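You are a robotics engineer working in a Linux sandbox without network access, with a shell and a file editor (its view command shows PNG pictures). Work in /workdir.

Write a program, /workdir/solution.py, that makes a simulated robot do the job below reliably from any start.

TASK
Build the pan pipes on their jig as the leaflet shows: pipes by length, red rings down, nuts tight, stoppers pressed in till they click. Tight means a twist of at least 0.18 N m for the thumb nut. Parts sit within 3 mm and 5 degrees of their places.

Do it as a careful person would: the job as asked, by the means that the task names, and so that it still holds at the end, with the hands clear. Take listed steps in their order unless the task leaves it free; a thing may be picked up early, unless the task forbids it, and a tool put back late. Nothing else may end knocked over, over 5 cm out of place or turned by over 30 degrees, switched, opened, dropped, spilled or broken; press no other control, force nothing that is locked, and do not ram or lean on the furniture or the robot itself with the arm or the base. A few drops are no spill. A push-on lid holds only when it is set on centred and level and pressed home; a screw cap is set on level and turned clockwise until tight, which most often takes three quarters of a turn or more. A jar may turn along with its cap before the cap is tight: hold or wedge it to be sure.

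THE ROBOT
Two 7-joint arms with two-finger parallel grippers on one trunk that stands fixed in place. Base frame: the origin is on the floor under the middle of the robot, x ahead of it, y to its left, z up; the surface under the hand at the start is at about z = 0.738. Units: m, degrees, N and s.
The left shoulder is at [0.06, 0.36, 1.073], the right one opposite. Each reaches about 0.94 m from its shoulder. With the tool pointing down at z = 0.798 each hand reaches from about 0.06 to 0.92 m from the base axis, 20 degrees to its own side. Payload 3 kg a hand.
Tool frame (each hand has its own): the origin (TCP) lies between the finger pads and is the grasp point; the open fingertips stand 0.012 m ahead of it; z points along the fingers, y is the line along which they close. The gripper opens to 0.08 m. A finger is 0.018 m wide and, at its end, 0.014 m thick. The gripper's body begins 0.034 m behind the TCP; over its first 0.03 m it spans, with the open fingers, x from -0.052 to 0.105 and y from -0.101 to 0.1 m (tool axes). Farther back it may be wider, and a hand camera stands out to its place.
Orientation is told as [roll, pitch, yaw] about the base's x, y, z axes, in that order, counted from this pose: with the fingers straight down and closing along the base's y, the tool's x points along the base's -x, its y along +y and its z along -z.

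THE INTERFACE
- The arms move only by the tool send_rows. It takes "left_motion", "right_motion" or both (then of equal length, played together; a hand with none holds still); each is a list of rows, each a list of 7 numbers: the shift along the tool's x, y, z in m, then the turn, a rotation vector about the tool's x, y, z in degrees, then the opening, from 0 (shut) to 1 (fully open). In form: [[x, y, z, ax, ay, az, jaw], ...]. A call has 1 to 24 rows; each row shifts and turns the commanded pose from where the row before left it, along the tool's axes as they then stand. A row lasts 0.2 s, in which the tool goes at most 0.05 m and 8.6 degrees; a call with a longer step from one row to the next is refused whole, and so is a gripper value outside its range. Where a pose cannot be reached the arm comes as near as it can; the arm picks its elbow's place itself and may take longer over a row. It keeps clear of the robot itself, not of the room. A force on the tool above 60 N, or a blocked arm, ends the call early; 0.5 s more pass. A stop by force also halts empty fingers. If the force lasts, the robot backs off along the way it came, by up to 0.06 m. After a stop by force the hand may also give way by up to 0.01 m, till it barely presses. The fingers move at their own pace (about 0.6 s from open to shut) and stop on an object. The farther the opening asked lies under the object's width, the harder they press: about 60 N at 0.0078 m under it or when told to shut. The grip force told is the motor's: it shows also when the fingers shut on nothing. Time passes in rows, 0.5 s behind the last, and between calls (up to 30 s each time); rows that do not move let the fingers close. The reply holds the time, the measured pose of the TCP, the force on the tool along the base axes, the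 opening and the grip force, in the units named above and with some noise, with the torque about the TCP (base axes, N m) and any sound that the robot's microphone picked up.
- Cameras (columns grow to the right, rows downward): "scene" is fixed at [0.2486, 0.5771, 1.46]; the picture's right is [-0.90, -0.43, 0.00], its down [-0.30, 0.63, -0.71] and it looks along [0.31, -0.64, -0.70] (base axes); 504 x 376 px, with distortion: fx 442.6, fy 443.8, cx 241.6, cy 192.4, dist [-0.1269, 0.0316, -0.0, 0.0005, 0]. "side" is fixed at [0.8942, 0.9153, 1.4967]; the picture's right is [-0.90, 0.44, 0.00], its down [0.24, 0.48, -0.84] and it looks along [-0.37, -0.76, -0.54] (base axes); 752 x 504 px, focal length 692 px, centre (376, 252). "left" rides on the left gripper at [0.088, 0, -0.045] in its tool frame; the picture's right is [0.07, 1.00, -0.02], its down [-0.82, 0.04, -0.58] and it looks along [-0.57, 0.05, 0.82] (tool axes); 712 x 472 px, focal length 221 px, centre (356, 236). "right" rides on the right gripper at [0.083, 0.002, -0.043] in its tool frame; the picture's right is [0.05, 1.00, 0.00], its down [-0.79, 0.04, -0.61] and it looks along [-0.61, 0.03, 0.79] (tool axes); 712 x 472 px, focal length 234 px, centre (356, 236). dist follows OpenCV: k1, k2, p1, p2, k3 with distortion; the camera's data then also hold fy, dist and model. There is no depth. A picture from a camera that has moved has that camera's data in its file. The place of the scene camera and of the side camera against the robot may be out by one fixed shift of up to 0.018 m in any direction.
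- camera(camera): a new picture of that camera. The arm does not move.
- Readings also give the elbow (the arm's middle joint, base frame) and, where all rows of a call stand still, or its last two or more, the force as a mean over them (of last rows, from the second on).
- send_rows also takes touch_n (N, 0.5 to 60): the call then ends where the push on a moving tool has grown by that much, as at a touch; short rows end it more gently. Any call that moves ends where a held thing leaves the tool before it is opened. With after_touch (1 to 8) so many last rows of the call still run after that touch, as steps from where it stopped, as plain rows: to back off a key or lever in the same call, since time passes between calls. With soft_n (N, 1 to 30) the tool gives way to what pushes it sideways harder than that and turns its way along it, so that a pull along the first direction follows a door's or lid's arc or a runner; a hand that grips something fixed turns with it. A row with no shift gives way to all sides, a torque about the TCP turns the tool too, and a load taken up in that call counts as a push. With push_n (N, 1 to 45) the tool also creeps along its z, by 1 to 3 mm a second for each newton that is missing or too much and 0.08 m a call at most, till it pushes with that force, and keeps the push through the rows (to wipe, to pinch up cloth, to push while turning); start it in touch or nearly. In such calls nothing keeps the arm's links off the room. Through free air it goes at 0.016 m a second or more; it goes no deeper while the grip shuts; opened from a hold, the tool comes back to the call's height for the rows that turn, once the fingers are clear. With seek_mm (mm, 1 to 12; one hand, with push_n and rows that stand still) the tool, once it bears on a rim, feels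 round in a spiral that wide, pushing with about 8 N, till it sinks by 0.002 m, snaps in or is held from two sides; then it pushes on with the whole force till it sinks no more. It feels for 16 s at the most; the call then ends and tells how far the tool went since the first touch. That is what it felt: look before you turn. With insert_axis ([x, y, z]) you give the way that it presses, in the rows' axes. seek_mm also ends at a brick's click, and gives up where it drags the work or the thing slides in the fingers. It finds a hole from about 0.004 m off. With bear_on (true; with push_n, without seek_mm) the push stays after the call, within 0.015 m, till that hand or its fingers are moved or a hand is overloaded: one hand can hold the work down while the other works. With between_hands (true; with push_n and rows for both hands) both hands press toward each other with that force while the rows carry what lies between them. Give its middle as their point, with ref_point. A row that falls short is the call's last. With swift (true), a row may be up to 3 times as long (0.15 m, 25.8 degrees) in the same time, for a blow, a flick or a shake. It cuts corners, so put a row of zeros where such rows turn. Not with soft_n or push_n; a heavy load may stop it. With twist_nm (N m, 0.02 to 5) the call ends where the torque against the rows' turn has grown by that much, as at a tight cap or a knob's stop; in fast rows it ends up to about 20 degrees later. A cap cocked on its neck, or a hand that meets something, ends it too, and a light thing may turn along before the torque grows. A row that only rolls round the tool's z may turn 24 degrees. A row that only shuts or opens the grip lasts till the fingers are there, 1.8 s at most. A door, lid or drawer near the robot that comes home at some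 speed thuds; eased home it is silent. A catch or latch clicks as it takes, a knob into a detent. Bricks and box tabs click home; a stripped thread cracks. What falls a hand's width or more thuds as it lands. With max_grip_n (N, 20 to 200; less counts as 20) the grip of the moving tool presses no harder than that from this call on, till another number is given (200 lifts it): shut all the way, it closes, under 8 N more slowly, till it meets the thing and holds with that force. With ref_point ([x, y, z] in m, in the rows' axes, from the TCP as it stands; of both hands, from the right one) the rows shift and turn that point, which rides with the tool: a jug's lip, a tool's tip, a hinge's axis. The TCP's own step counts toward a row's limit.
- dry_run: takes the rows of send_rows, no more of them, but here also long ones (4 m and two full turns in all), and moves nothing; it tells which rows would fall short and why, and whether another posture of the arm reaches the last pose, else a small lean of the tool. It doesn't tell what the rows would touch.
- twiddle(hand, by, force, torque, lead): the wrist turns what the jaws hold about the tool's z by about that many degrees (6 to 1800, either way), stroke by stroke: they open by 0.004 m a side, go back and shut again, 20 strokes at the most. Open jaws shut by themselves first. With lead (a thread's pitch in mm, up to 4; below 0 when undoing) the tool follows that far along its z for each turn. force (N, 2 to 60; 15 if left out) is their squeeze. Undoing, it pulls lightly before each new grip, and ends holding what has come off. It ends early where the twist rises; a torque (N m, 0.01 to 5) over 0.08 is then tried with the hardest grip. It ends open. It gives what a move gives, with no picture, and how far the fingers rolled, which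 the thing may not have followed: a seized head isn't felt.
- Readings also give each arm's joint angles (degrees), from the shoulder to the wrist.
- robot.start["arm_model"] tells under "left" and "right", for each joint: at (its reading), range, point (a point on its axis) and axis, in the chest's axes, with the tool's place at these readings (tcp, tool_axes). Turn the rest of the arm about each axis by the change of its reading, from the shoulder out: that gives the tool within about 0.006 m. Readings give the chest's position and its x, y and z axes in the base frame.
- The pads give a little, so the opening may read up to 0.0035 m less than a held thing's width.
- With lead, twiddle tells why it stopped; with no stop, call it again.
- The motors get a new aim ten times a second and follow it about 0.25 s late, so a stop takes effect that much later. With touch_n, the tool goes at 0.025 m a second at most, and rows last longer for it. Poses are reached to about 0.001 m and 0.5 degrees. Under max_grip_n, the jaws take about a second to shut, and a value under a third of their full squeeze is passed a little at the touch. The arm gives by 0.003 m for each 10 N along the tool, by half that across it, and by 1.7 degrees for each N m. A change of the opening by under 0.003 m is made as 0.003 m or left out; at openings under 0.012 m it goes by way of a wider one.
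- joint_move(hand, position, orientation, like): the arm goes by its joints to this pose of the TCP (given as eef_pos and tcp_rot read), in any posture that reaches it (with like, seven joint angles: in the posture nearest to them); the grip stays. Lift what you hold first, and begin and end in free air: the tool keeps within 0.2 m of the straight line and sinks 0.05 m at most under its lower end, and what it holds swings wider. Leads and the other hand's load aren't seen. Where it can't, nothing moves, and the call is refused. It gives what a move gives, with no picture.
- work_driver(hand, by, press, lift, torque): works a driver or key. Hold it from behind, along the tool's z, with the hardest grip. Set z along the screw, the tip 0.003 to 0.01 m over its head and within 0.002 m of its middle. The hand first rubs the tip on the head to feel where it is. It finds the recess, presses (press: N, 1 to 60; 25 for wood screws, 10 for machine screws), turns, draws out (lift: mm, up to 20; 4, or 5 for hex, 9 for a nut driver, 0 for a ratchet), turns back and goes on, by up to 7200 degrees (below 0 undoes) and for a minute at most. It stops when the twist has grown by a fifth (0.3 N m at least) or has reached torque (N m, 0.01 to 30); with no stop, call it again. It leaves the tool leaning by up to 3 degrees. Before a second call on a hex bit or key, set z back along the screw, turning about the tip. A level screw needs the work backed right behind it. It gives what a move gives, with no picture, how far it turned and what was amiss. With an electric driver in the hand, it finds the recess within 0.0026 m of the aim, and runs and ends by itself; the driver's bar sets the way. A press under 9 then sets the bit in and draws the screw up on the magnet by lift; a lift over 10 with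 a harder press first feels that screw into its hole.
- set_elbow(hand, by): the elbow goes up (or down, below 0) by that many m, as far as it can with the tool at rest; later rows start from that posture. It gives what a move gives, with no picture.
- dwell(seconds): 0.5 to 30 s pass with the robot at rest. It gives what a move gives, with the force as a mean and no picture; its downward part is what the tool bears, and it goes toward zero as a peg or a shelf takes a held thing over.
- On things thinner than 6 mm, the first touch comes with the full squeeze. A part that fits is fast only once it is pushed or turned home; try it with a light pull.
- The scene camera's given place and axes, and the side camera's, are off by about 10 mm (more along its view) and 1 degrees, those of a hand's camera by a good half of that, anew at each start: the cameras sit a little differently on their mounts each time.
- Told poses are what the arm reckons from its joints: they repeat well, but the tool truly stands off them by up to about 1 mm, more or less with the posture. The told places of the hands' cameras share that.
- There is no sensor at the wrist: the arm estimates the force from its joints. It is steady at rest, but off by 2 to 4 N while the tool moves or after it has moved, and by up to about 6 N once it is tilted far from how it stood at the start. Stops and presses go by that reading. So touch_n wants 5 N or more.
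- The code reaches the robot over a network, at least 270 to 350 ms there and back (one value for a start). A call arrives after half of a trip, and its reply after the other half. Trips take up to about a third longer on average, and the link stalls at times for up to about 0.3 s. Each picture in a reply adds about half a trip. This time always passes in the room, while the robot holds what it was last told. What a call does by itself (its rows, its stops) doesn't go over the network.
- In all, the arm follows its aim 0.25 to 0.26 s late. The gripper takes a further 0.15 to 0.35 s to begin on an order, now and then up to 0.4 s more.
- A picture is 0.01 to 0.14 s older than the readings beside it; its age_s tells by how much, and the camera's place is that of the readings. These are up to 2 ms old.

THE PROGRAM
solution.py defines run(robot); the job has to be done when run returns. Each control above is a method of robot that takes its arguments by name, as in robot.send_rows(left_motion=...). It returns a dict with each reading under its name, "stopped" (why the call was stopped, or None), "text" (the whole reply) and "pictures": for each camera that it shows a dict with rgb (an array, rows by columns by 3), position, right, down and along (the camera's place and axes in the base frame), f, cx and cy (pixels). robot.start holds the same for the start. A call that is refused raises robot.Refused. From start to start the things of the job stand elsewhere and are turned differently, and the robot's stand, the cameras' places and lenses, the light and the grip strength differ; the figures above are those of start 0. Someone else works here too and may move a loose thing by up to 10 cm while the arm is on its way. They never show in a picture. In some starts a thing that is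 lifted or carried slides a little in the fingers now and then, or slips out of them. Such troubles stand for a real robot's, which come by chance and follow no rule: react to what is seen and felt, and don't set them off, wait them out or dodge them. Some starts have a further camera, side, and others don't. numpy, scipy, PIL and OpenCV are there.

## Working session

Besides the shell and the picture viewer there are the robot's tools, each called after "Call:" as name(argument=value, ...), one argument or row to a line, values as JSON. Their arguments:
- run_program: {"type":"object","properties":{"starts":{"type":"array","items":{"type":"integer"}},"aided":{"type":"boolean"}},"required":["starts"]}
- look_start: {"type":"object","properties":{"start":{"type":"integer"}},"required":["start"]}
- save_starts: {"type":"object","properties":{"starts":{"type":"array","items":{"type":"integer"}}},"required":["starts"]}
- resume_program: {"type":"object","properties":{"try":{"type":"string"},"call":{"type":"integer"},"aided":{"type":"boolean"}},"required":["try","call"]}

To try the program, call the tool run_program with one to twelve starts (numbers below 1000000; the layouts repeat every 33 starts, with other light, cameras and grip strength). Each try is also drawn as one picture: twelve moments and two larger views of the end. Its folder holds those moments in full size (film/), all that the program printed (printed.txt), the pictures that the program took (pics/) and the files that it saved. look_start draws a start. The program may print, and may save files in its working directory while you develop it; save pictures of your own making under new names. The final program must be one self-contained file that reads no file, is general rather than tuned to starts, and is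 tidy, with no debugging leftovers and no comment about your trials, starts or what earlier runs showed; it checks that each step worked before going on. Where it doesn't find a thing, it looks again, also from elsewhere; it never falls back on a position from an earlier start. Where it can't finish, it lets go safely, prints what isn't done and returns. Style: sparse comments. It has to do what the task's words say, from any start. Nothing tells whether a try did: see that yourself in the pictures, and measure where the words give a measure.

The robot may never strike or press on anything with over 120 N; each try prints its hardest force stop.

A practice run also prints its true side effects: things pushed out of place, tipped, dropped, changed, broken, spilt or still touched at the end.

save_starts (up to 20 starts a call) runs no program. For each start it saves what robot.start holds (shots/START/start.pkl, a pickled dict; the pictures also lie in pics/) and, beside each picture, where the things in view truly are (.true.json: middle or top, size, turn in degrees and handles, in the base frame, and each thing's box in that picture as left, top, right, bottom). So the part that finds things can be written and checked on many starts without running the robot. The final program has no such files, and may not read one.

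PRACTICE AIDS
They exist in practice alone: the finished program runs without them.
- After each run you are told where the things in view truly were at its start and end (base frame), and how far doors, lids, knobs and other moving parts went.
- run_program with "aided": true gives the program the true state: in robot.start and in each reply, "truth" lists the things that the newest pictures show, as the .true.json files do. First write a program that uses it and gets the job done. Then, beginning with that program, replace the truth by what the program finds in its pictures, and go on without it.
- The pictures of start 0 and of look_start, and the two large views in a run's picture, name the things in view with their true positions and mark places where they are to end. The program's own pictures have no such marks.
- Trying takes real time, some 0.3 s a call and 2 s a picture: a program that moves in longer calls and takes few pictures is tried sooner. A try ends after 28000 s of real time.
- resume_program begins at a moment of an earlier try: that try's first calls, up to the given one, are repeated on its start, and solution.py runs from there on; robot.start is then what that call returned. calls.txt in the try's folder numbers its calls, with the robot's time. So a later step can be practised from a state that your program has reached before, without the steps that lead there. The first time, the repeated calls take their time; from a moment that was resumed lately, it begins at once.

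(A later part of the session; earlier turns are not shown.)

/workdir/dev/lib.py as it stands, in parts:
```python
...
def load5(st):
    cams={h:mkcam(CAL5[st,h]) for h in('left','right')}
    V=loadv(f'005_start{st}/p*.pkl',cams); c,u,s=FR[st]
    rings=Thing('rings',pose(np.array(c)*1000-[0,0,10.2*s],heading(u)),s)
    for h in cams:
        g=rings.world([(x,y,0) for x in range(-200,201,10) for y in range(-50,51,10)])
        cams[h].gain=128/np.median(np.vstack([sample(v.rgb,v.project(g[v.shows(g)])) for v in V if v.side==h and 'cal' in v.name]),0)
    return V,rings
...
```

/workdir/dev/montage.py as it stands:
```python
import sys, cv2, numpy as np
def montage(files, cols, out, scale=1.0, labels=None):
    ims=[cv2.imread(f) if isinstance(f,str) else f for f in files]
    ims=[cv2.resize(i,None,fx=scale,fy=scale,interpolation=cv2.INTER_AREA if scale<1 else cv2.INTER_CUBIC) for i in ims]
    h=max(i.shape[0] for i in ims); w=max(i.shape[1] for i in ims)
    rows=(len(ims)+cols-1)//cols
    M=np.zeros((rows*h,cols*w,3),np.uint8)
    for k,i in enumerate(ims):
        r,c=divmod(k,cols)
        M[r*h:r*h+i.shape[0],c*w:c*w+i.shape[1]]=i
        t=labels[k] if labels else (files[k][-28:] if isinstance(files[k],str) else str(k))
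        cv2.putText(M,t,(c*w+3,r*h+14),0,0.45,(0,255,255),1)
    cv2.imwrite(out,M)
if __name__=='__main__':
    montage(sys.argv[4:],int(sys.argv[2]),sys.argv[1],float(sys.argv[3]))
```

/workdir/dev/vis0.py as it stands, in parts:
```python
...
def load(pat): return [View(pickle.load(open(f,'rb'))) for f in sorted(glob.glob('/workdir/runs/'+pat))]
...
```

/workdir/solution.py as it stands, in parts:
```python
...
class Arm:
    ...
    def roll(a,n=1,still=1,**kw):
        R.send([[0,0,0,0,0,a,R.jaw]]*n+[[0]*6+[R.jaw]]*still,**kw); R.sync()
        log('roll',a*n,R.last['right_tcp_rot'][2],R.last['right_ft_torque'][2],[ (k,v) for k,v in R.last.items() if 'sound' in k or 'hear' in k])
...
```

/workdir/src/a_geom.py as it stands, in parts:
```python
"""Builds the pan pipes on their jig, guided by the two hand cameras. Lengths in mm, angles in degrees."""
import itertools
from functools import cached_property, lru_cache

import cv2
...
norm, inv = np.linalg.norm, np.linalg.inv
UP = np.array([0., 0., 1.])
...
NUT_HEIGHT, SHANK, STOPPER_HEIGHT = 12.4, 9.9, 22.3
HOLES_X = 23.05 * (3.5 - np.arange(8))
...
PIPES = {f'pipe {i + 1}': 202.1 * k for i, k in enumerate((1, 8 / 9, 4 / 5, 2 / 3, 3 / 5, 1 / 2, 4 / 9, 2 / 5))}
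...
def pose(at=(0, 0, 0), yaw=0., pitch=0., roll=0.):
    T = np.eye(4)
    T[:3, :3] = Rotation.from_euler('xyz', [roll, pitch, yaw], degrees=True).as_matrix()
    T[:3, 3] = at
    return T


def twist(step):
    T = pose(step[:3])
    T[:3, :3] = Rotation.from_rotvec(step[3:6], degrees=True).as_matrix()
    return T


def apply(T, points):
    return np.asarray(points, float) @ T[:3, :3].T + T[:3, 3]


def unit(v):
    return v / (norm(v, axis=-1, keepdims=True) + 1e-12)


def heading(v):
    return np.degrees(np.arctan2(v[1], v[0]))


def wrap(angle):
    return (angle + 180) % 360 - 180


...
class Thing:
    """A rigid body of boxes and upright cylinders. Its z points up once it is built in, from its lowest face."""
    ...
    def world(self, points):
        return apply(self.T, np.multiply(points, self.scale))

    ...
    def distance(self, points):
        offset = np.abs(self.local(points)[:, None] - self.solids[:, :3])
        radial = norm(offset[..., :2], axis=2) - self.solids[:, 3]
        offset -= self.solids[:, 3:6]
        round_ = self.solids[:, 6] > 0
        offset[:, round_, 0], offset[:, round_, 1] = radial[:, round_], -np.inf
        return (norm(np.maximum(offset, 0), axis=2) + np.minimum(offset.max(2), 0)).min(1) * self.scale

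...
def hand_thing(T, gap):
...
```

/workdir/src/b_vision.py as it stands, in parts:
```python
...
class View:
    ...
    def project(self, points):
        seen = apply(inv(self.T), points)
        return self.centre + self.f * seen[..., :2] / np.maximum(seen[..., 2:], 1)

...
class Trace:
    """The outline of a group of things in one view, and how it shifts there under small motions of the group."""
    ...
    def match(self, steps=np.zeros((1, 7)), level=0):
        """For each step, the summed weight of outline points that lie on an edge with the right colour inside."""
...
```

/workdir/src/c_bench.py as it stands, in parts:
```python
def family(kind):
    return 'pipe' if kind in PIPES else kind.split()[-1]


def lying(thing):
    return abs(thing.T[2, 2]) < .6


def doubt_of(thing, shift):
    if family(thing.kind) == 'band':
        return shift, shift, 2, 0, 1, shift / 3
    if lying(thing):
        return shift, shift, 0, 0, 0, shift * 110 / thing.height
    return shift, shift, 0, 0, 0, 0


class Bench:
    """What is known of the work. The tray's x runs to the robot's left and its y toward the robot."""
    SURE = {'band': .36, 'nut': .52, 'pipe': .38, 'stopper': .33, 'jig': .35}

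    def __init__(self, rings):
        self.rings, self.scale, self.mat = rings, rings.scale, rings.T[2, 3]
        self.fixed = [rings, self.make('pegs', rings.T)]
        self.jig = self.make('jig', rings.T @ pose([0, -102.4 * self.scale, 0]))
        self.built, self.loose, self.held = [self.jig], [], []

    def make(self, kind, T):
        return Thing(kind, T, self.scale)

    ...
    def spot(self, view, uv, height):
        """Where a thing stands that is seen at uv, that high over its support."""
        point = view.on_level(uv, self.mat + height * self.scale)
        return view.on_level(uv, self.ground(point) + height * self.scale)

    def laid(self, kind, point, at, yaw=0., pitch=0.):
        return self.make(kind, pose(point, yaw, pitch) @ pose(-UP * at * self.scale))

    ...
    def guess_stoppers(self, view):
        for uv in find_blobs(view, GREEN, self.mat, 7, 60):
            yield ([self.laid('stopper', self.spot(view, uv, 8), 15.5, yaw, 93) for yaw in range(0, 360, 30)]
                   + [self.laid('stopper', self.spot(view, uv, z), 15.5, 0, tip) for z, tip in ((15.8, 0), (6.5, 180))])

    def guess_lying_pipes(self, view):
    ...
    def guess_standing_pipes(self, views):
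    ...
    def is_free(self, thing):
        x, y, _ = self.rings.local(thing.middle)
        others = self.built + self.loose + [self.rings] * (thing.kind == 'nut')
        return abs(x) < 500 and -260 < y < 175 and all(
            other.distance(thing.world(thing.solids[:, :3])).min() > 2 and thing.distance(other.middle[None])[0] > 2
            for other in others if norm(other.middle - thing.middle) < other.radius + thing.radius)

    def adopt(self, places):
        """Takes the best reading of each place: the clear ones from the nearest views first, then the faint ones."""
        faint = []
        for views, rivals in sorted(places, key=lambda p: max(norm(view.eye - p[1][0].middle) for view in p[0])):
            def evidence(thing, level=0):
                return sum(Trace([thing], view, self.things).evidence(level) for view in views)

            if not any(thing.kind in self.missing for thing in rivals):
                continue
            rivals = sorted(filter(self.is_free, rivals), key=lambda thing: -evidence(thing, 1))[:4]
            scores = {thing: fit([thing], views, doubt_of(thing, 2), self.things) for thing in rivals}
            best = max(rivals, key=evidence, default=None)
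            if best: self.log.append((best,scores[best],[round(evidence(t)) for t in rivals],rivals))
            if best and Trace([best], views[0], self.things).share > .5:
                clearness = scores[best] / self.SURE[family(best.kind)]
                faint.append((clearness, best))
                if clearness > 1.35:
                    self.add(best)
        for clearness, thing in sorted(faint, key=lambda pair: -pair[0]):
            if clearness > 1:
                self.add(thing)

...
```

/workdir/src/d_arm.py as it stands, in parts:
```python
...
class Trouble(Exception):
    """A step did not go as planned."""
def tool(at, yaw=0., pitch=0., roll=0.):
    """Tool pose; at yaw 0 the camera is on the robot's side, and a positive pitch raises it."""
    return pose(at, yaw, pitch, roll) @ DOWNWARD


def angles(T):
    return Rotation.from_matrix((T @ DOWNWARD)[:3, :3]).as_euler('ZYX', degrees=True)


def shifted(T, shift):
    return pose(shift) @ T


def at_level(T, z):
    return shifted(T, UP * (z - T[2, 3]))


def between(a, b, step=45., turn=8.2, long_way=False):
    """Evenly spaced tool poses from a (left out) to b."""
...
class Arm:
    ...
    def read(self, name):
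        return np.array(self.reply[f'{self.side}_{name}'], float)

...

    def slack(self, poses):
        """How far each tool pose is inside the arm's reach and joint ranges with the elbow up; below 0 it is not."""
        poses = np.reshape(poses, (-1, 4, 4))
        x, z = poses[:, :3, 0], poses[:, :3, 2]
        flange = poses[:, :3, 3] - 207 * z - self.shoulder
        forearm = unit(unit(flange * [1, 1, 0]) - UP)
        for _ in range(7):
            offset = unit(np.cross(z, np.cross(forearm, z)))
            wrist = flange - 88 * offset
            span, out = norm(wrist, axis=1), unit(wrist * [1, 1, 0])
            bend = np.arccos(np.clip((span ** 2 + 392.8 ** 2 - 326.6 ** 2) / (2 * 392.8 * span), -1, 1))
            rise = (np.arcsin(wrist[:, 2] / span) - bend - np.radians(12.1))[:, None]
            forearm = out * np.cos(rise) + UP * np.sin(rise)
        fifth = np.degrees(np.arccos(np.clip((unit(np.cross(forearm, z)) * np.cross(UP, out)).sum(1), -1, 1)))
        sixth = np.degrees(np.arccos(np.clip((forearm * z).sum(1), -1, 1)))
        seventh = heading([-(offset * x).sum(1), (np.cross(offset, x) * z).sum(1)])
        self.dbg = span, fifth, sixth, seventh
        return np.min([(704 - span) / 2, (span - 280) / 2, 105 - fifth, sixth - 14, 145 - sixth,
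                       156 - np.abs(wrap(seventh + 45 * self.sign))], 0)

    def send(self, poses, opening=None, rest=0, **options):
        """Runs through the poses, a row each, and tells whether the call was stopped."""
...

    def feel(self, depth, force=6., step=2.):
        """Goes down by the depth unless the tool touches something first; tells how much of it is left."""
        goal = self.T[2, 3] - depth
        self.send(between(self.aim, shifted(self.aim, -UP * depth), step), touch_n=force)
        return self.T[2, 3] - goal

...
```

```bash
cd /workdir/src && python3 - <<'E'
d=open('d_arm.py').read()
d=d.replace('''    def slack(self, poses):
        """How far each tool pose is inside the arm's reach and joint ranges with the elbow up; below 0 it is not."""''','''    def posture(self, poses):
        """For each tool pose, with the elbow up: how far it is inside the arm's limits, the wrist and its hinge."""''')
d=d.replace("        fifth = np.degrees(np.arccos(np.clip((unit(np.cross(forearm, z)) * np.cross(UP, out))","        hinge = unit(np.cross(forearm, z))\n        fifth = np.degrees(np.arccos(np.clip((hinge * np.cross(UP, out))")
d=d.replace("""        self.dbg = span, fifth, sixth, seventh
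        return np.min([(704 - span) / 2, (span - 280) / 2, 105 - fifth, sixth - 14, 145 - sixth,
                       156 - np.abs(wrap(seventh + 45 * self.sign))], 0)
""","""        slack = np.min([(709 - span) / 2, (span - 280) / 2, 105 - fifth, sixth - 14, 145 - sixth,
                        154 - np.abs(wrap(seventh + 45 * self.sign))], 0)
        return slack, wrist + self.shoulder, hinge
""")
d=d.replace('''    def feel(self, depth, force=6., step=2.):''','''    def feel(self, depth, force=6.):''').replace("""        self.send(between(self.aim, shifted(self.aim, -UP * depth), step), touch_n=force)
""","""        marks = [0.]
        while marks[-1] < depth:
            marks.append(min(marks[-1] + (4 if 5 < marks[-1] < depth - 8 else 1.4), depth))
        self.send([shifted(self.aim, -UP * mark) for mark in marks[1:]], touch_n=force)
""")
open('d_arm.py','w').write(d)

a=open('a_geom.py').read()
a=a.replace("import itertools\n","import itertools\nfrom collections import namedtuple\n")
open('a_geom.py','w').write(a)

c=open('c_bench.py').read()
c=c.replace("""            yield ([self.laid('stopper', self.spot(view, uv, 8), 15.5, yaw, 93) for yaw in range(0, 360, 30)]
                   + [self.laid('stopper', self.spot(view, uv, z), 15.5, 0, tip) for z, tip in ((15.8, 0), (6.5, 180))])
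""","""            yield self.stopper_readings(view, uv)

    def stopper_readings(self, view, uv):
        ways = [(8, yaw, 93) for yaw in range(0, 360, 30)] + [(15.7, 0, 0), (6.6, 0, 180)]
        if self.rings.distance(self.spot(view, uv, 25.7)[None] - 20 * UP)[0] < 0:
            ways.append((25.7, 0, 0))
        return [self.laid('stopper', self.spot(view, uv, z), 15.5, yaw, pitch) for z, yaw, pitch in ways]
""")
c=c[:c.index("    def adopt(")]+'''    def best_reading(self, rivals, views):
        def evidence(thing, level=0):
            return sum(Trace([thing], view, self.things).evidence(level) for view in views)

        rivals = sorted(rivals, key=lambda thing: -evidence(thing, 1))[:4]
        scores = {thing: fit([thing], views, doubt_of(thing, 2), self.things) for thing in rivals}
        best = max(rivals, key=evidence)
        return scores[best] / self.SURE[family(best.kind)], best

    def add(self, thing):
        if thing.kind in self.missing and self.is_free(thing):
            self.loose.append(thing)

    def adopt(self, places):
        """Takes the best reading of each place: the clear ones from the nearest views first, then the faint ones."""
        found = []
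        for views, rivals in sorted(places, key=lambda p: max(norm(view.eye - p[1][0].middle) for view in p[0])):
            rivals = list(filter(self.is_free, rivals)) if {t.kind for t in rivals} & set(self.missing) else []
            if rivals and Trace(rivals[:1], views[0], self.things).share > .4:
                found.append(self.best_reading(rivals, views))
                if found[-1][0] > 1.35:
                    self.add(found[-1][1])
        for clearness, thing in sorted(found, key=lambda pair: -pair[0]):
            if clearness > 1:
                self.add(thing)

    def search(self, views):
        self.adopt(self.guess_standing_pipes(views))
        for name, guess in (('band', self.guess_bands), ('stopper', self.guess_stoppers), ('nut', self.guess_nuts),
                            ('pipe', self.guess_lying_pipes)):
            if name in map(family, self.missing):
                self.adopt(([view], rivals) for view in views for rivals in guess(view))

    def check(self, view):
        """Follows the loose things that the view shows well. Forgets and returns those that are gone."""
        gone = []
        for thing in list(self.loose):
            sight = view.eye - thing.middle
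            if norm(sight) > 380 or unit(sight)[2] < .7 or Trace([thing], view, self.things).share < .55:
                continue
            self.loose.remove(thing)
            clearness, seen = self.best_reading([self.make(thing.kind, thing.T)], [view])
            if thing.kind == 'stopper' and norm(sight) < 220:
                rivals = self.stopper_readings(view, view.project(seen.world([0, 0, 15.5])))
                clearness, seen = self.best_reading([seen] + rivals, [view])
            thing.T = seen.T
            (self.loose if clearness > .85 else gone).append(thing)
        return gone

    def follow_work(self, views, marks, shift=1.5):
        """Fits the marks, which are built things, and moves the rest of the work with them."""
        trial = [self.make(thing.kind, thing.T) for thing in marks]
        score = fit(trial, views, (shift, shift, .6, 0, 0, shift / 3), set(self.things) - set(marks))
        if score < self.SURE['jig']:
            return False
        motion = trial[0].T @ inv(marks[0].T)
        for thing in self.built:
            thing.T = motion @ thing.T
        return True

    def find_work(self, view):
        """Searches the view for a jig that has been moved."""
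        trace, shifts = Trace([self.jig], view, self.things, self.jig.T), range(-120, 121, 8)
        steps = np.array([(x, y, 0, 0, 0, yaw, 0) for x in shifts for y in shifts for yaw in range(-24, 25, 3)])
        trials = [self.make('jig', self.jig.T @ twist(step)) for step in steps[np.argsort(-trace.match(steps, 2))[:12]]]
        score, best = max(((fit([jig], [view], (5, 5, 0, 0, 0, 2)), jig) for jig in trials), key=lambda pair: pair[0])
        if score > self.SURE['jig']:
            motion = best.T @ inv(self.jig.T)
            for thing in self.built:
                thing.T = motion @ thing.T
        return score > self.SURE['jig']
'''
c=c.replace("'jig': .35","'jig': .3")
open('c_bench.py','w').write(c)
E
cat > e_plan.py <<'E'
# hold: the tool's pose on the thing; turns: the angles about the thing's axis at which it can be taken so.
Style = namedtuple('Style', 'hold width cost turns builds')
Move = namedtuple('Move', 'cost arm thing hold opening goal rest')
ALL_ROUND = range(0, 360, 15)


def styles(thing):
    s, name = thing.scale, family(thing.kind)
    if name == 'band':
        for x, z in itertools.product((0, 23, -23, 46, -46), (8, 10.5, 13.6)):
            yield Style(tool([x, 0, z]), 28.6 * s, abs(x) / 8 + z / 2, (0, 180), True)
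    elif name == 'nut':
        yield Style(tool([0, 0, 14.3]), 24.6 * s, 0, ALL_ROUND, True)
    elif name == 'pipe' and lying(thing):
        for depth in (14, 22):
            yield Style(tool([-8, 0, thing.height * s - depth], 0, -45), 16.8 * s, 0, ALL_ROUND, False)
        for share, yaw in itertools.product((.5, .35, .65), (0, 180)):
            yield Style(pose(pitch=-90) @ tool([thing.height * s * share, 0, 5.6], yaw), 16.8 * s, 0, [0], False)
    elif name == 'pipe':
        for (pitch, cost), depth in itertools.product(((0, 0), (-18, 2), (35, 8)), (15, 5)):
            yield Style(tool([0, 0, thing.height * s - depth], 0, pitch), 16.8 * s, cost - depth / 3, ALL_ROUND, True)
    elif lying(thing):
        for pitch in (-48, -43):
            yield Style(tool([-8, 0, SHANK * s + 9], 0, pitch), 16.6 * s, 3, ALL_ROUND, True)
        level = pose(pitch=-93)
        for x, yaw in itertools.product((0, -3, 3, -6, 6), (0, 180, 15, -15, 165, 195)):
            cost = abs(x) + abs(wrap(2 * yaw)) / 5
            yield Style(level @ tool([14 * s + x, 0, 5.2], yaw), 16.6 * s + 3 * (yaw % 180 > 0), cost, [0], False)
        for y, yaw, z in itertools.product((0, -3, 3, -6, 6), (90, 270), (5.2, 14.4)):
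            yield Style(level @ tool([11.1 * s, y, z], yaw), 22.3 * s, abs(y) + 3 * z - 12, [0], False)
    elif thing.T[2, 2] < 0:
        yield Style(pose(pitch=180) @ tool([0, 0, 16 - STOPPER_HEIGHT * s], 0, -20), 16.6 * s, 0, ALL_ROUND, False)
    else:
        yield Style(tool([0, 0, 10.2 * s + 13.4]), 16.6 * s, 0, ALL_ROUND, True)


def cheapest(moves):
    return min(filter(None, moves), key=lambda move: move[0], default=None)


class Room:
    """The obstacles for one arm, as points."""

    def __init__(self, bench, arm, parked, ignore=()):
        self.bench, self.arm = bench, arm
        edge = [(x, y, 0) for x in range(-400, 401, 6) for y in (113, 107, 101, 95, 80, 60)]
        other_hand = parked[:3, 3] + list(itertools.product(range(-100, 101, 25), range(-100, 101, 25), (0, 60, 120)))
        self.points = np.vstack([thing.cloud for thing in bench.things if thing not in [*ignore, arm.load]]
                                + [bench.rings.world(edge), other_hand])
        heights = range(0, 241, 20)
        self.bounds = bench.rings.world([(x, -255, z) for x in range(-480, 481, 20) for z in heights]
                                        + [(x, y, z) for x in (480, -480) for y in range(-255, 150, 20) for z in heights])

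    def gaps(self, poses, opening, points):
        """For each pose in turn, how far the hand, its load and the wrist stay from the points, up to 30."""
        bodies = [hand_thing(np.eye(4), opening)]
        if self.arm.load:
            bodies.append(Thing(self.arm.load.kind, self.arm.grasp, self.arm.load.scale))
        for T, _, wrist, hinge in zip(poses, *self.arm.posture(poses)):
            local, offsets = apply(inv(T), points), points[points[:, 2] > wrist[2] - 160] - wrist
            found = [norm(offsets - np.outer(np.clip(offsets @ hinge, -70, 70), hinge), axis=1) - 60, [30]]
            for body in bodies:
                inside, centres, halves = body.local(local), body.solids[:, :3], body.solids[:, 3:6] + 20
                near = ((inside > (centres - halves).min(0)) & (inside < (centres + halves).max(0))).all(1)
                found.append(body.distance(local[near]))
            yield np.concatenate(found).min()

    def costs(self, poses, opening):
        """How tight each pose is for the hand and the arm; infinite where it cannot be taken."""
        poses, solids = np.reshape(poses, (-1, 4, 4)), hand_thing(np.eye(4), opening).solids
        slack = self.arm.posture(poses)[0]
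        lowest = poses[:, 2, 3] + (poses[:, 2, :3] @ solids[:, :3].T - np.abs(poses[:, 2, :3]) @ solids[:, 3:6].T).min(1)
        ground = [self.bench.ground(T[:3, 3]) for T in poses]
        fair = (slack > 0) & (lowest > np.subtract(ground, 1)) & (np.abs(poses[:, 2, 1]) < .06) & (poses[:, 2, 2] < -.6)
        gaps, bounds = (np.array(list(self.gaps(poses[fair], opening, p))) for p in (self.points, self.bounds))
        costs = np.full(len(poses), np.inf)
        costs[fair] = (np.where(gaps > .3, 20 / (1 + np.abs(gaps)), np.inf) + 2 * np.maximum(10 - bounds, 0)
                       + 30 / (2 + slack[fair]))
        return costs

    def route(self, goal, opening):
        """Up, across and down, as low and as straight as the obstacles and the arm allow."""
        start, arm = self.arm.aim, self.arm
        side = np.cross(UP, unit(goal[:3, 3] - start[:3, 3] + [1e-3, 0, 0]))
        at_goal = next(self.gaps([goal], opening, self.points))
        for margin, bend, rise, long_way in itertools.product((15, 8), (0, 70, -70, 140, -140), range(0, 261, 20),
                                                              (False, True)):
            high = max(start[2, 3], goal[2, 3]) + rise
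            a, b = at_level(start, high), at_level(goal, high)
            across = [a] + between(a, b, 14 if bend else 30, 4 if bend else 8.2, long_way)
            across = [shifted(T, unit(side) * bend * np.sin(share))
                      for T, share in zip(across, np.linspace(0, np.pi, len(across)))]
            places = np.array(across)[:, :3, 3]
            needs = np.minimum(margin, at_goal - 1 + .3 * norm(places - b[:3, 3], axis=1))
            if (arm.posture(across)[0].min() > -3 and norm(np.diff(places, axis=0), axis=1).max() < 49
                    and all(gap > need for gap, need in zip(self.gaps(across, opening, self.points), needs))):
                up = between(start, a, 30) + [a] if high > start[2, 3] + 1 else []
                down = [b] + between(b, goal, 25) if high > goal[2, 3] + 1 else [goal]
                return up + across[1:-1] + between(across[-2], b, 12) + down
        raise Trouble(f'no free way for the {arm.side} arm')


class Planner:
    def __init__(self, bench, arms):
        self.bench, self.arms = bench, arms
        self.random, self.whim = np.random.default_rng(0), 0.

    def parking(self, arm):
        x, y, z = self.bench.rings.world([400 * arm.sign, 170, 350])
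        return tool([np.clip(x, 390, 450), np.clip(y * arm.sign, 250, 480) * arm.sign, z])

    def room(self, arm, *ignore):
        return Room(self.bench, arm, self.parking(next(a for a in self.arms if a is not arm)), ignore)

    def choose(self, room, poses, opening):
        """The cheapest of the poses, with its cost; after a failure the choice varies."""
        turns = np.abs(wrap(np.array([heading(T[:3, 1]) for T in poses]) - heading(room.arm.aim[:3, 1])))
        costs = room.costs(poses, opening) + turns / 90 + self.whim * self.random.random(len(poses))
        return (costs.min(), poses[costs.argmin()]) if np.isfinite(costs.min()) else None

    def sweep(self, arm, at):
        """The yaw from which the hand can turn farthest clockwise about that point, and how far."""
        room, yaws = self.room(arm, *self.bench.built), np.arange(0, 360, 10)
        poses = np.array([tool(at, yaw) for yaw in yaws])
        free = (arm.posture(poses)[0] > 0) & (np.array(list(room.gaps(poses, 34, room.points))) > 8)
        runs = [np.argmin([*np.roll(free[::-1], i + 1), False]) * 10 - 10 for i in range(len(yaws))]
        stroke = min(max(runs) // 30 * 30, 210)
        return yaws[np.argmax(runs)] - (max(runs) - stroke) / 2, stroke

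    def carry(self, thing, target, building, ignore=()):
        """The best way for one arm to take the thing to the target pose."""
        moves = []
        for arm in self.arms:
            room = self.room(arm, thing, *ignore)
            for style in styles(thing):
                if building and not style.builds:
                    continue
                holds = [pose(yaw=turn) @ style.hold for turn in style.turns]
                picks = [(pick[0] + cost, pick[1], style.width + extra) for extra, cost in ((12, 0), (6, 3), (3.5, 8))
                         if (pick := self.choose(room, [thing.T @ hold for hold in holds], style.width + extra))]
                goal = picks and self.choose(room, [target @ hold for hold in holds], style.width + 5)
                if goal and building and thing.kind == 'nut':
                    yaw, stroke = self.sweep(arm, goal[1][:3, 3])
                    goal = stroke >= 30 and (900 / stroke, tool(goal[1][:3, 3], yaw))
                if goal:
                    cost, pick, opening = cheapest(picks)
                    moves.append(Move(style.cost + cost + goal[0] + self.whim * self.random.random(), arm, thing,
                                      inv(thing.T) @ pick, opening, goal[1], None if building else target))
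        return cheapest(moves)

    def rests(self, thing, flat):
        """Copies of the thing on free spots of the mat, lying or standing."""
        bench = self.bench
        if family(thing.kind) == 'band':
            poses = [pose([x, y, 7.6]) for x in (0, -60, 60) for y in (75, 65, 85)]
        else:
            poses = [pose([x, y, 8.1 * flat], yaw, flat * (93 if thing.kind == 'stopper' else 90))
                     @ pose(-UP * flat * thing.height / 2)
                     for x in (0, -110, 110, -165, 165, -220, 220) for y in (45, 65)
                     for yaw in (range(0, 360, 30) if flat else [0])]
        others = np.vstack([other.cloud for other in bench.things if other is not thing])
        others = others[others[:, 2] > bench.mat + (9 if family(thing.kind) == 'band' else 0)]
        rests = [bench.make(thing.kind, bench.rings.T @ T) for T in poses]
        return [rest for rest in rests
                if rest.distance(others[norm(others - rest.middle, axis=1) < rest.radius + 20]).min(initial=20) > 16]

    def detour(self, thing, seat, ignore):
        """A move that puts the thing down where it can be taken anew and built in."""
        onward = [move for rest in self.rests(thing, thing.kind == 'stopper' and thing.T[2, 2] < .6)
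                  if (move := self.carry(rest, seat, True, [thing, *ignore]))]
        onward.sort(key=lambda move: move.cost + norm(move.thing.middle - thing.middle) / 100)
        tipped = pose([-8.5, 0, 6], pitch=22) @ pose(-6 * UP) if thing.T[2, 2] < -.6 else np.eye(4)
        for later in onward[:20]:
            if move := self.carry(thing, later.thing.T @ tipped, False):
                return move._replace(rest=later.thing.T)
        if onward and thing.kind in PIPES and lying(thing):
            for rest in self.rests(thing, True):
                if self.carry(rest, onward[0].thing.T, False, [thing]) and (move := self.carry(thing, rest.T, False)):
                    return move

    def plan(self, kind, seat, *ignore):
        things = sorted((t for t in self.bench.loose if t.kind == kind),
                        key=lambda t: norm(t.middle - seat[:3, 3]) + 30 * self.whim * self.random.random())
        move = cheapest(self.carry(thing, seat, True, ignore) for thing in things)
        return move or next(filter(None, (self.detour(thing, seat, ignore) for thing in things)), None)
E
cd ../dev && cat > t8.py <<'E'
from lib import *
cv2.setNumThreads(1)
class R: start={f'{h}_{k}':v for h in('left','right') for k,v in(('eef_pos',[.5,0,1]),('tcp_rot',[0,0,0]),('finger_gap',.08))}
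def bench(st):
    f=f'/workdir/dev/bench{st}.pkl'
    if not os.path.exists(f):
        V,r=load5(st); fit([r],V[2:9],(1,1,1,0,0,.3,.5)); B=Bench(r); B.search([V[2],V[7],V[8],V[9],V[15],V[16],V[17]])
        pickle.dump((r.T,r.scale,[(t.kind,t.T) for t in B.loose]),open(f,'wb'))
    T,s,L=pickle.load(open(f,'rb')); return T,s,L
def play(T,s,L,M=np.eye(4)):
    B=Bench(Thing('rings',M@T,s)); B.loose=[B.make(k,M@t) for k,t in L]; A=[Arm(R,'right'),Arm(R,'left')]; P=Planner(B,A)
    for a in A: a.aim=P.parking(a)
    J=B.jig.T; steps=[('post band',[0,0,32]),('plain band',[0,0,65.7]),('nut',[-130.7,0,77.4]),('nut',[130.7,0,77.4])]+[(k,[x,0,20.7]) for k,x in zip(PIPES,HOLES_X)]+[('stopper',[x,0,20.7+l-SHANK]) for l,x in zip(PIPES.values(),HOLES_X)]
    out=[]
    for i,(k,at) in enumerate(steps):
        seat=J@pose(np.array(at)*s); ign=[B.built[i-7]] if k=='stopper' else []; t0=time.time(); txt=''
        for n in range(3):
            m=P.plan(k,seat,*ign)
            if not m: txt+='NONE'; th=[t for t in B.loose if t.kind==k][0]; B.loose.remove(th); th.T=seat; B.built.append(th); break
            a=m.arm; a.aim=m.thing.T@m.hold; B.loose.remove(m.thing); a.load=m.thing; a.grasp=inv(m.hold)
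            try: nr=len(P.room(a).route(shifted(m.goal,UP*(66 if k in PIPES and m.rest is None else 30)),m.opening))
            except Trouble: nr=-1
            a.load=None; a.aim=m.goal; y,p,_=angles(m.goal)
            txt+='%s%.0f/%.0f c%.0f'%(a.side[0].upper(),y,p,m.cost)+(' NOROUTE' if nr<0 else '')+('>' if m.rest is not None else '')
            if m.rest is None: m.thing.T=seat; B.built.append(m.thing); break
            m.thing.T=m.rest; B.loose.append(m.thing)
        out.append(txt+(' %.0fs'%(time.time()-t0) if time.time()-t0>4 else ''))
    return out
if __name__=='__main__':
  for st in map(int,sys.argv[1:]):
    T,s,L=bench(st); o=play(T,s,L); print(st,T[:2,3].round(),'|',', '.join(o[:4]),'\n   ',', '.join(o[4:12]),'\n   ',', '.join(o[12:]))
E
export OMP_NUM_THREADS=1; time (python3 t8.py 1 3 > /tmp/o1 & python3 t8.py 4 8 > /tmp/o2; wait; cat /tmp/o1 /tmp/o2)
```

```text
Still running in the background as job /tmp/bash_jobs.1000/94e770bb8a99 (pid 2771).
```

```bash
cat /tmp/bash_jobs.1000/94e770bb8a99/stdout | tail -80; cat /tmp/o1 | tail -40; ps aux | grep python | head; ls -la /workdir/src /workdir/dev; wc /workdir/src/*
```

```text
1 [626.  11.] | R95/0 c15, L-85/0 c15, R170/0 c9, L85/0 c14 
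    R50/-18 c2, R95/-18 c4, L-85/0 c5, L-115/0 c8, L-115/0 c4, R95/-18 c3, R95/0 c3, L-115/0 c17 
    L-100/-48 c8, R95/-48 c24, R20/0 c21>R95/-48 c9 11s, R-85/0 c51>R95/-48 c11 51s, R5/0 c10>R95/-43 c10 53s, R-85/0 c24>R80/-43 c13 52s, R5/0 c19>R95/-43 c12 56s, NONE 47s
3 [511. -90.] | R83/0 c19, L-97/0 c13, R165/0 c8 NOROUTE, NONE 
    R158/0 c-2, L-97/0 c3, L-97/0 c3, R83/-18 c8, R83/-18 c4, R83/-18 c3, R83/0 c4, R83/0 c5 
    L-97/0 c6, R83/-48 c9, R83/0 c55>R83/-48 c10 61s, L173/0 c20>R83/-48 c9 13s, L-97/0 c51>R83/-43 c9 66s, L-97/0 c49>R98/-43 c10 67s, L-97/0 c26>R98/-48 c9 69s, NONE 56s
4 [608.  55.] | R104/0 c18, L-76/0 c13, R80/0 c10, L85/0 c15 
    R59/-18 c1, L-61/0 c5, R104/-18 c5, R104/-18 c6, L-46/0 c3, L-46/0 c6, L-46/0 c3, R104/0 c4 
    L-46/0 c11, L-76/0 c13, L-76/0 c61>R104/-48 c11 13s, R104/0 c19>R104/-43 c13 12s, L-16/0 c14>R104/-43 c12 13s, R74/0 c26>R89/-43 c12 13s, R104/0 c23>R104/-43 c11 13s, R-166/0 c16>R104/-48 c11 15s
8 [ 500. -123.] | R85/0 c17, L-95/0 c13, R160/0 c8, NONE 
    L-95/0 c-2, R100/0 c6, L-95/0 c2, R85/-18 c4, R85/-18 c3, R85/0 c4, R85/-18 c4 NOROUTE, R85/0 c6 
    R85/0 c10, L-95/0 c12, L-95/0 c13, L-65/0 c18, R85/-43 c14, L175/0 c18>R100/-43 c13 17s, R85/0 c22>R85/-43 c11 16s, L-95/0 c67>R85/-48 c9 16s
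1 [626.  11.] | R95/0 c15, L-85/0 c15, R170/0 c9, L85/0 c14 
    R50/-18 c2, R95/-18 c4, L-85/0 c5, L-115/0 c8, L-115/0 c4, R95/-18 c3, R95/0 c3, L-115/0 c17 
    L-100/-48 c8, R95/-48 c24, R20/0 c21>R95/-48 c9 11s, R-85/0 c51>R95/-48 c11 51s, R5/0 c10>R95/-43 c10 53s, R-85/0 c24>R80/-43 c13 52s, R5/0 c19>R95/-43 c12 56s, NONE 47s
3 [511. -90.] | R83/0 c19, L-97/0 c13, R165/0 c8 NOROUTE, NONE 
    R158/0 c-2, L-97/0 c3, L-97/0 c3, R83/-18 c8, R83/-18 c4, R83/-18 c3, R83/0 c4, R83/0 c5 
    L-97/0 c6, R83/-48 c9, R83/0 c55>R83/-48 c10 61s, L173/0 c20>R83/-48 c9 13s, L-97/0 c51>R83/-43 c9 66s, L-97/0 c49>R98/-43 c10 67s, L-97/0 c26>R98/-48 c9 69s, NONE 56s
agent     2908  0.0  0.0   4320  2652 ?        S    04:57   0:00 grep python
/workdir/dev:
total 100
drwxr-xr-x 2 agent agent 4096 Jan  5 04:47 .
drwxr-xr-x 8 agent agent 4096 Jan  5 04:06 ..
-rw-r--r-- 1 agent agent 1643 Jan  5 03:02 base0.py
-rw-r--r-- 1 agent agent 3099 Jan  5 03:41 base1.py
-rw-r--r-- 1 agent agent 3683 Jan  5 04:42 bench1.pkl
-rw-r--r-- 1 agent agent 3683 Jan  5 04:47 bench3.pkl
-rw-r--r-- 1 agent agent 3683 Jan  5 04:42 bench4.pkl
-rw-r--r-- 1 agent agent 3683 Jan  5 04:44 bench8.pkl
-rw-r--r-- 1 agent agent  176 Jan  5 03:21 cal0_left.npy
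-rw-r--r-- 1 agent agent  176 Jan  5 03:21 cal0_right.npy
-rw-r--r-- 1 agent agent 2149 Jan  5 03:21 cal5.pkl
-rw-r--r-- 1 agent agent 1574 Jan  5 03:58 frames.pkl
-rw-r--r-- 1 agent agent 3300 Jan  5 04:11 lib.py
-rw-r--r-- 1 agent agent  799 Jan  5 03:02 montage.py
-rw-r--r-- 1 agent agent  662 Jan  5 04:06 t1.py
-rw-r--r-- 1 agent agent 1133 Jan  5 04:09 t2.py
-rw-r--r-- 1 agent agent 1366 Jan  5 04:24 t3.py
-rw-r--r-- 1 agent agent  625 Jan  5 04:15 t4.py
-rw-r--r-- 1 agent agent 1939 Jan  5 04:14 t5.py
-rw-r--r-- 1 agent agent 1038 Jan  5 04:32 t6.py
-rw-r--r-- 1 agent agent  670 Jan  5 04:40 t7.py
-rw-r--r-- 1 agent agent 2141 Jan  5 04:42 t8.py
-rw-r--r-- 1 agent agent  251 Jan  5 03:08 truth.py
-rw-r--r-- 1 agent agent 7420 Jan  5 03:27 vis0.py

/workdir/src:
total 64
drwxr-xr-x 2 agent agent  4096 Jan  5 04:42 .
drwxr-xr-x 8 agent agent  4096 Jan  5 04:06 ..
-rw-r--r-- 1 agent agent  9119 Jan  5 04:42 a_geom.py
-rw-r--r-- 1 agent agent 11467 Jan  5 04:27 b_vision.py
-rw-r--r-- 1 agent agent  8532 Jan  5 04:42 c_bench.py
-rw-r--r-- 1 agent agent  5667 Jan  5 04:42 d_arm.py
-rw-r--r-- 1 agent agent 11561 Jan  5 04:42 e_plan.py
  202  1270  9119 /workdir/src/a_geom.py
  235  1453 11467 /workdir/src/b_vision.py
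  170   988  8532 /workdir/src/c_bench.py
  129   689  5667 /workdir/src/d_arm.py
  185  1524 11561 /workdir/src/e_plan.py
  921  5924 46346 total
```

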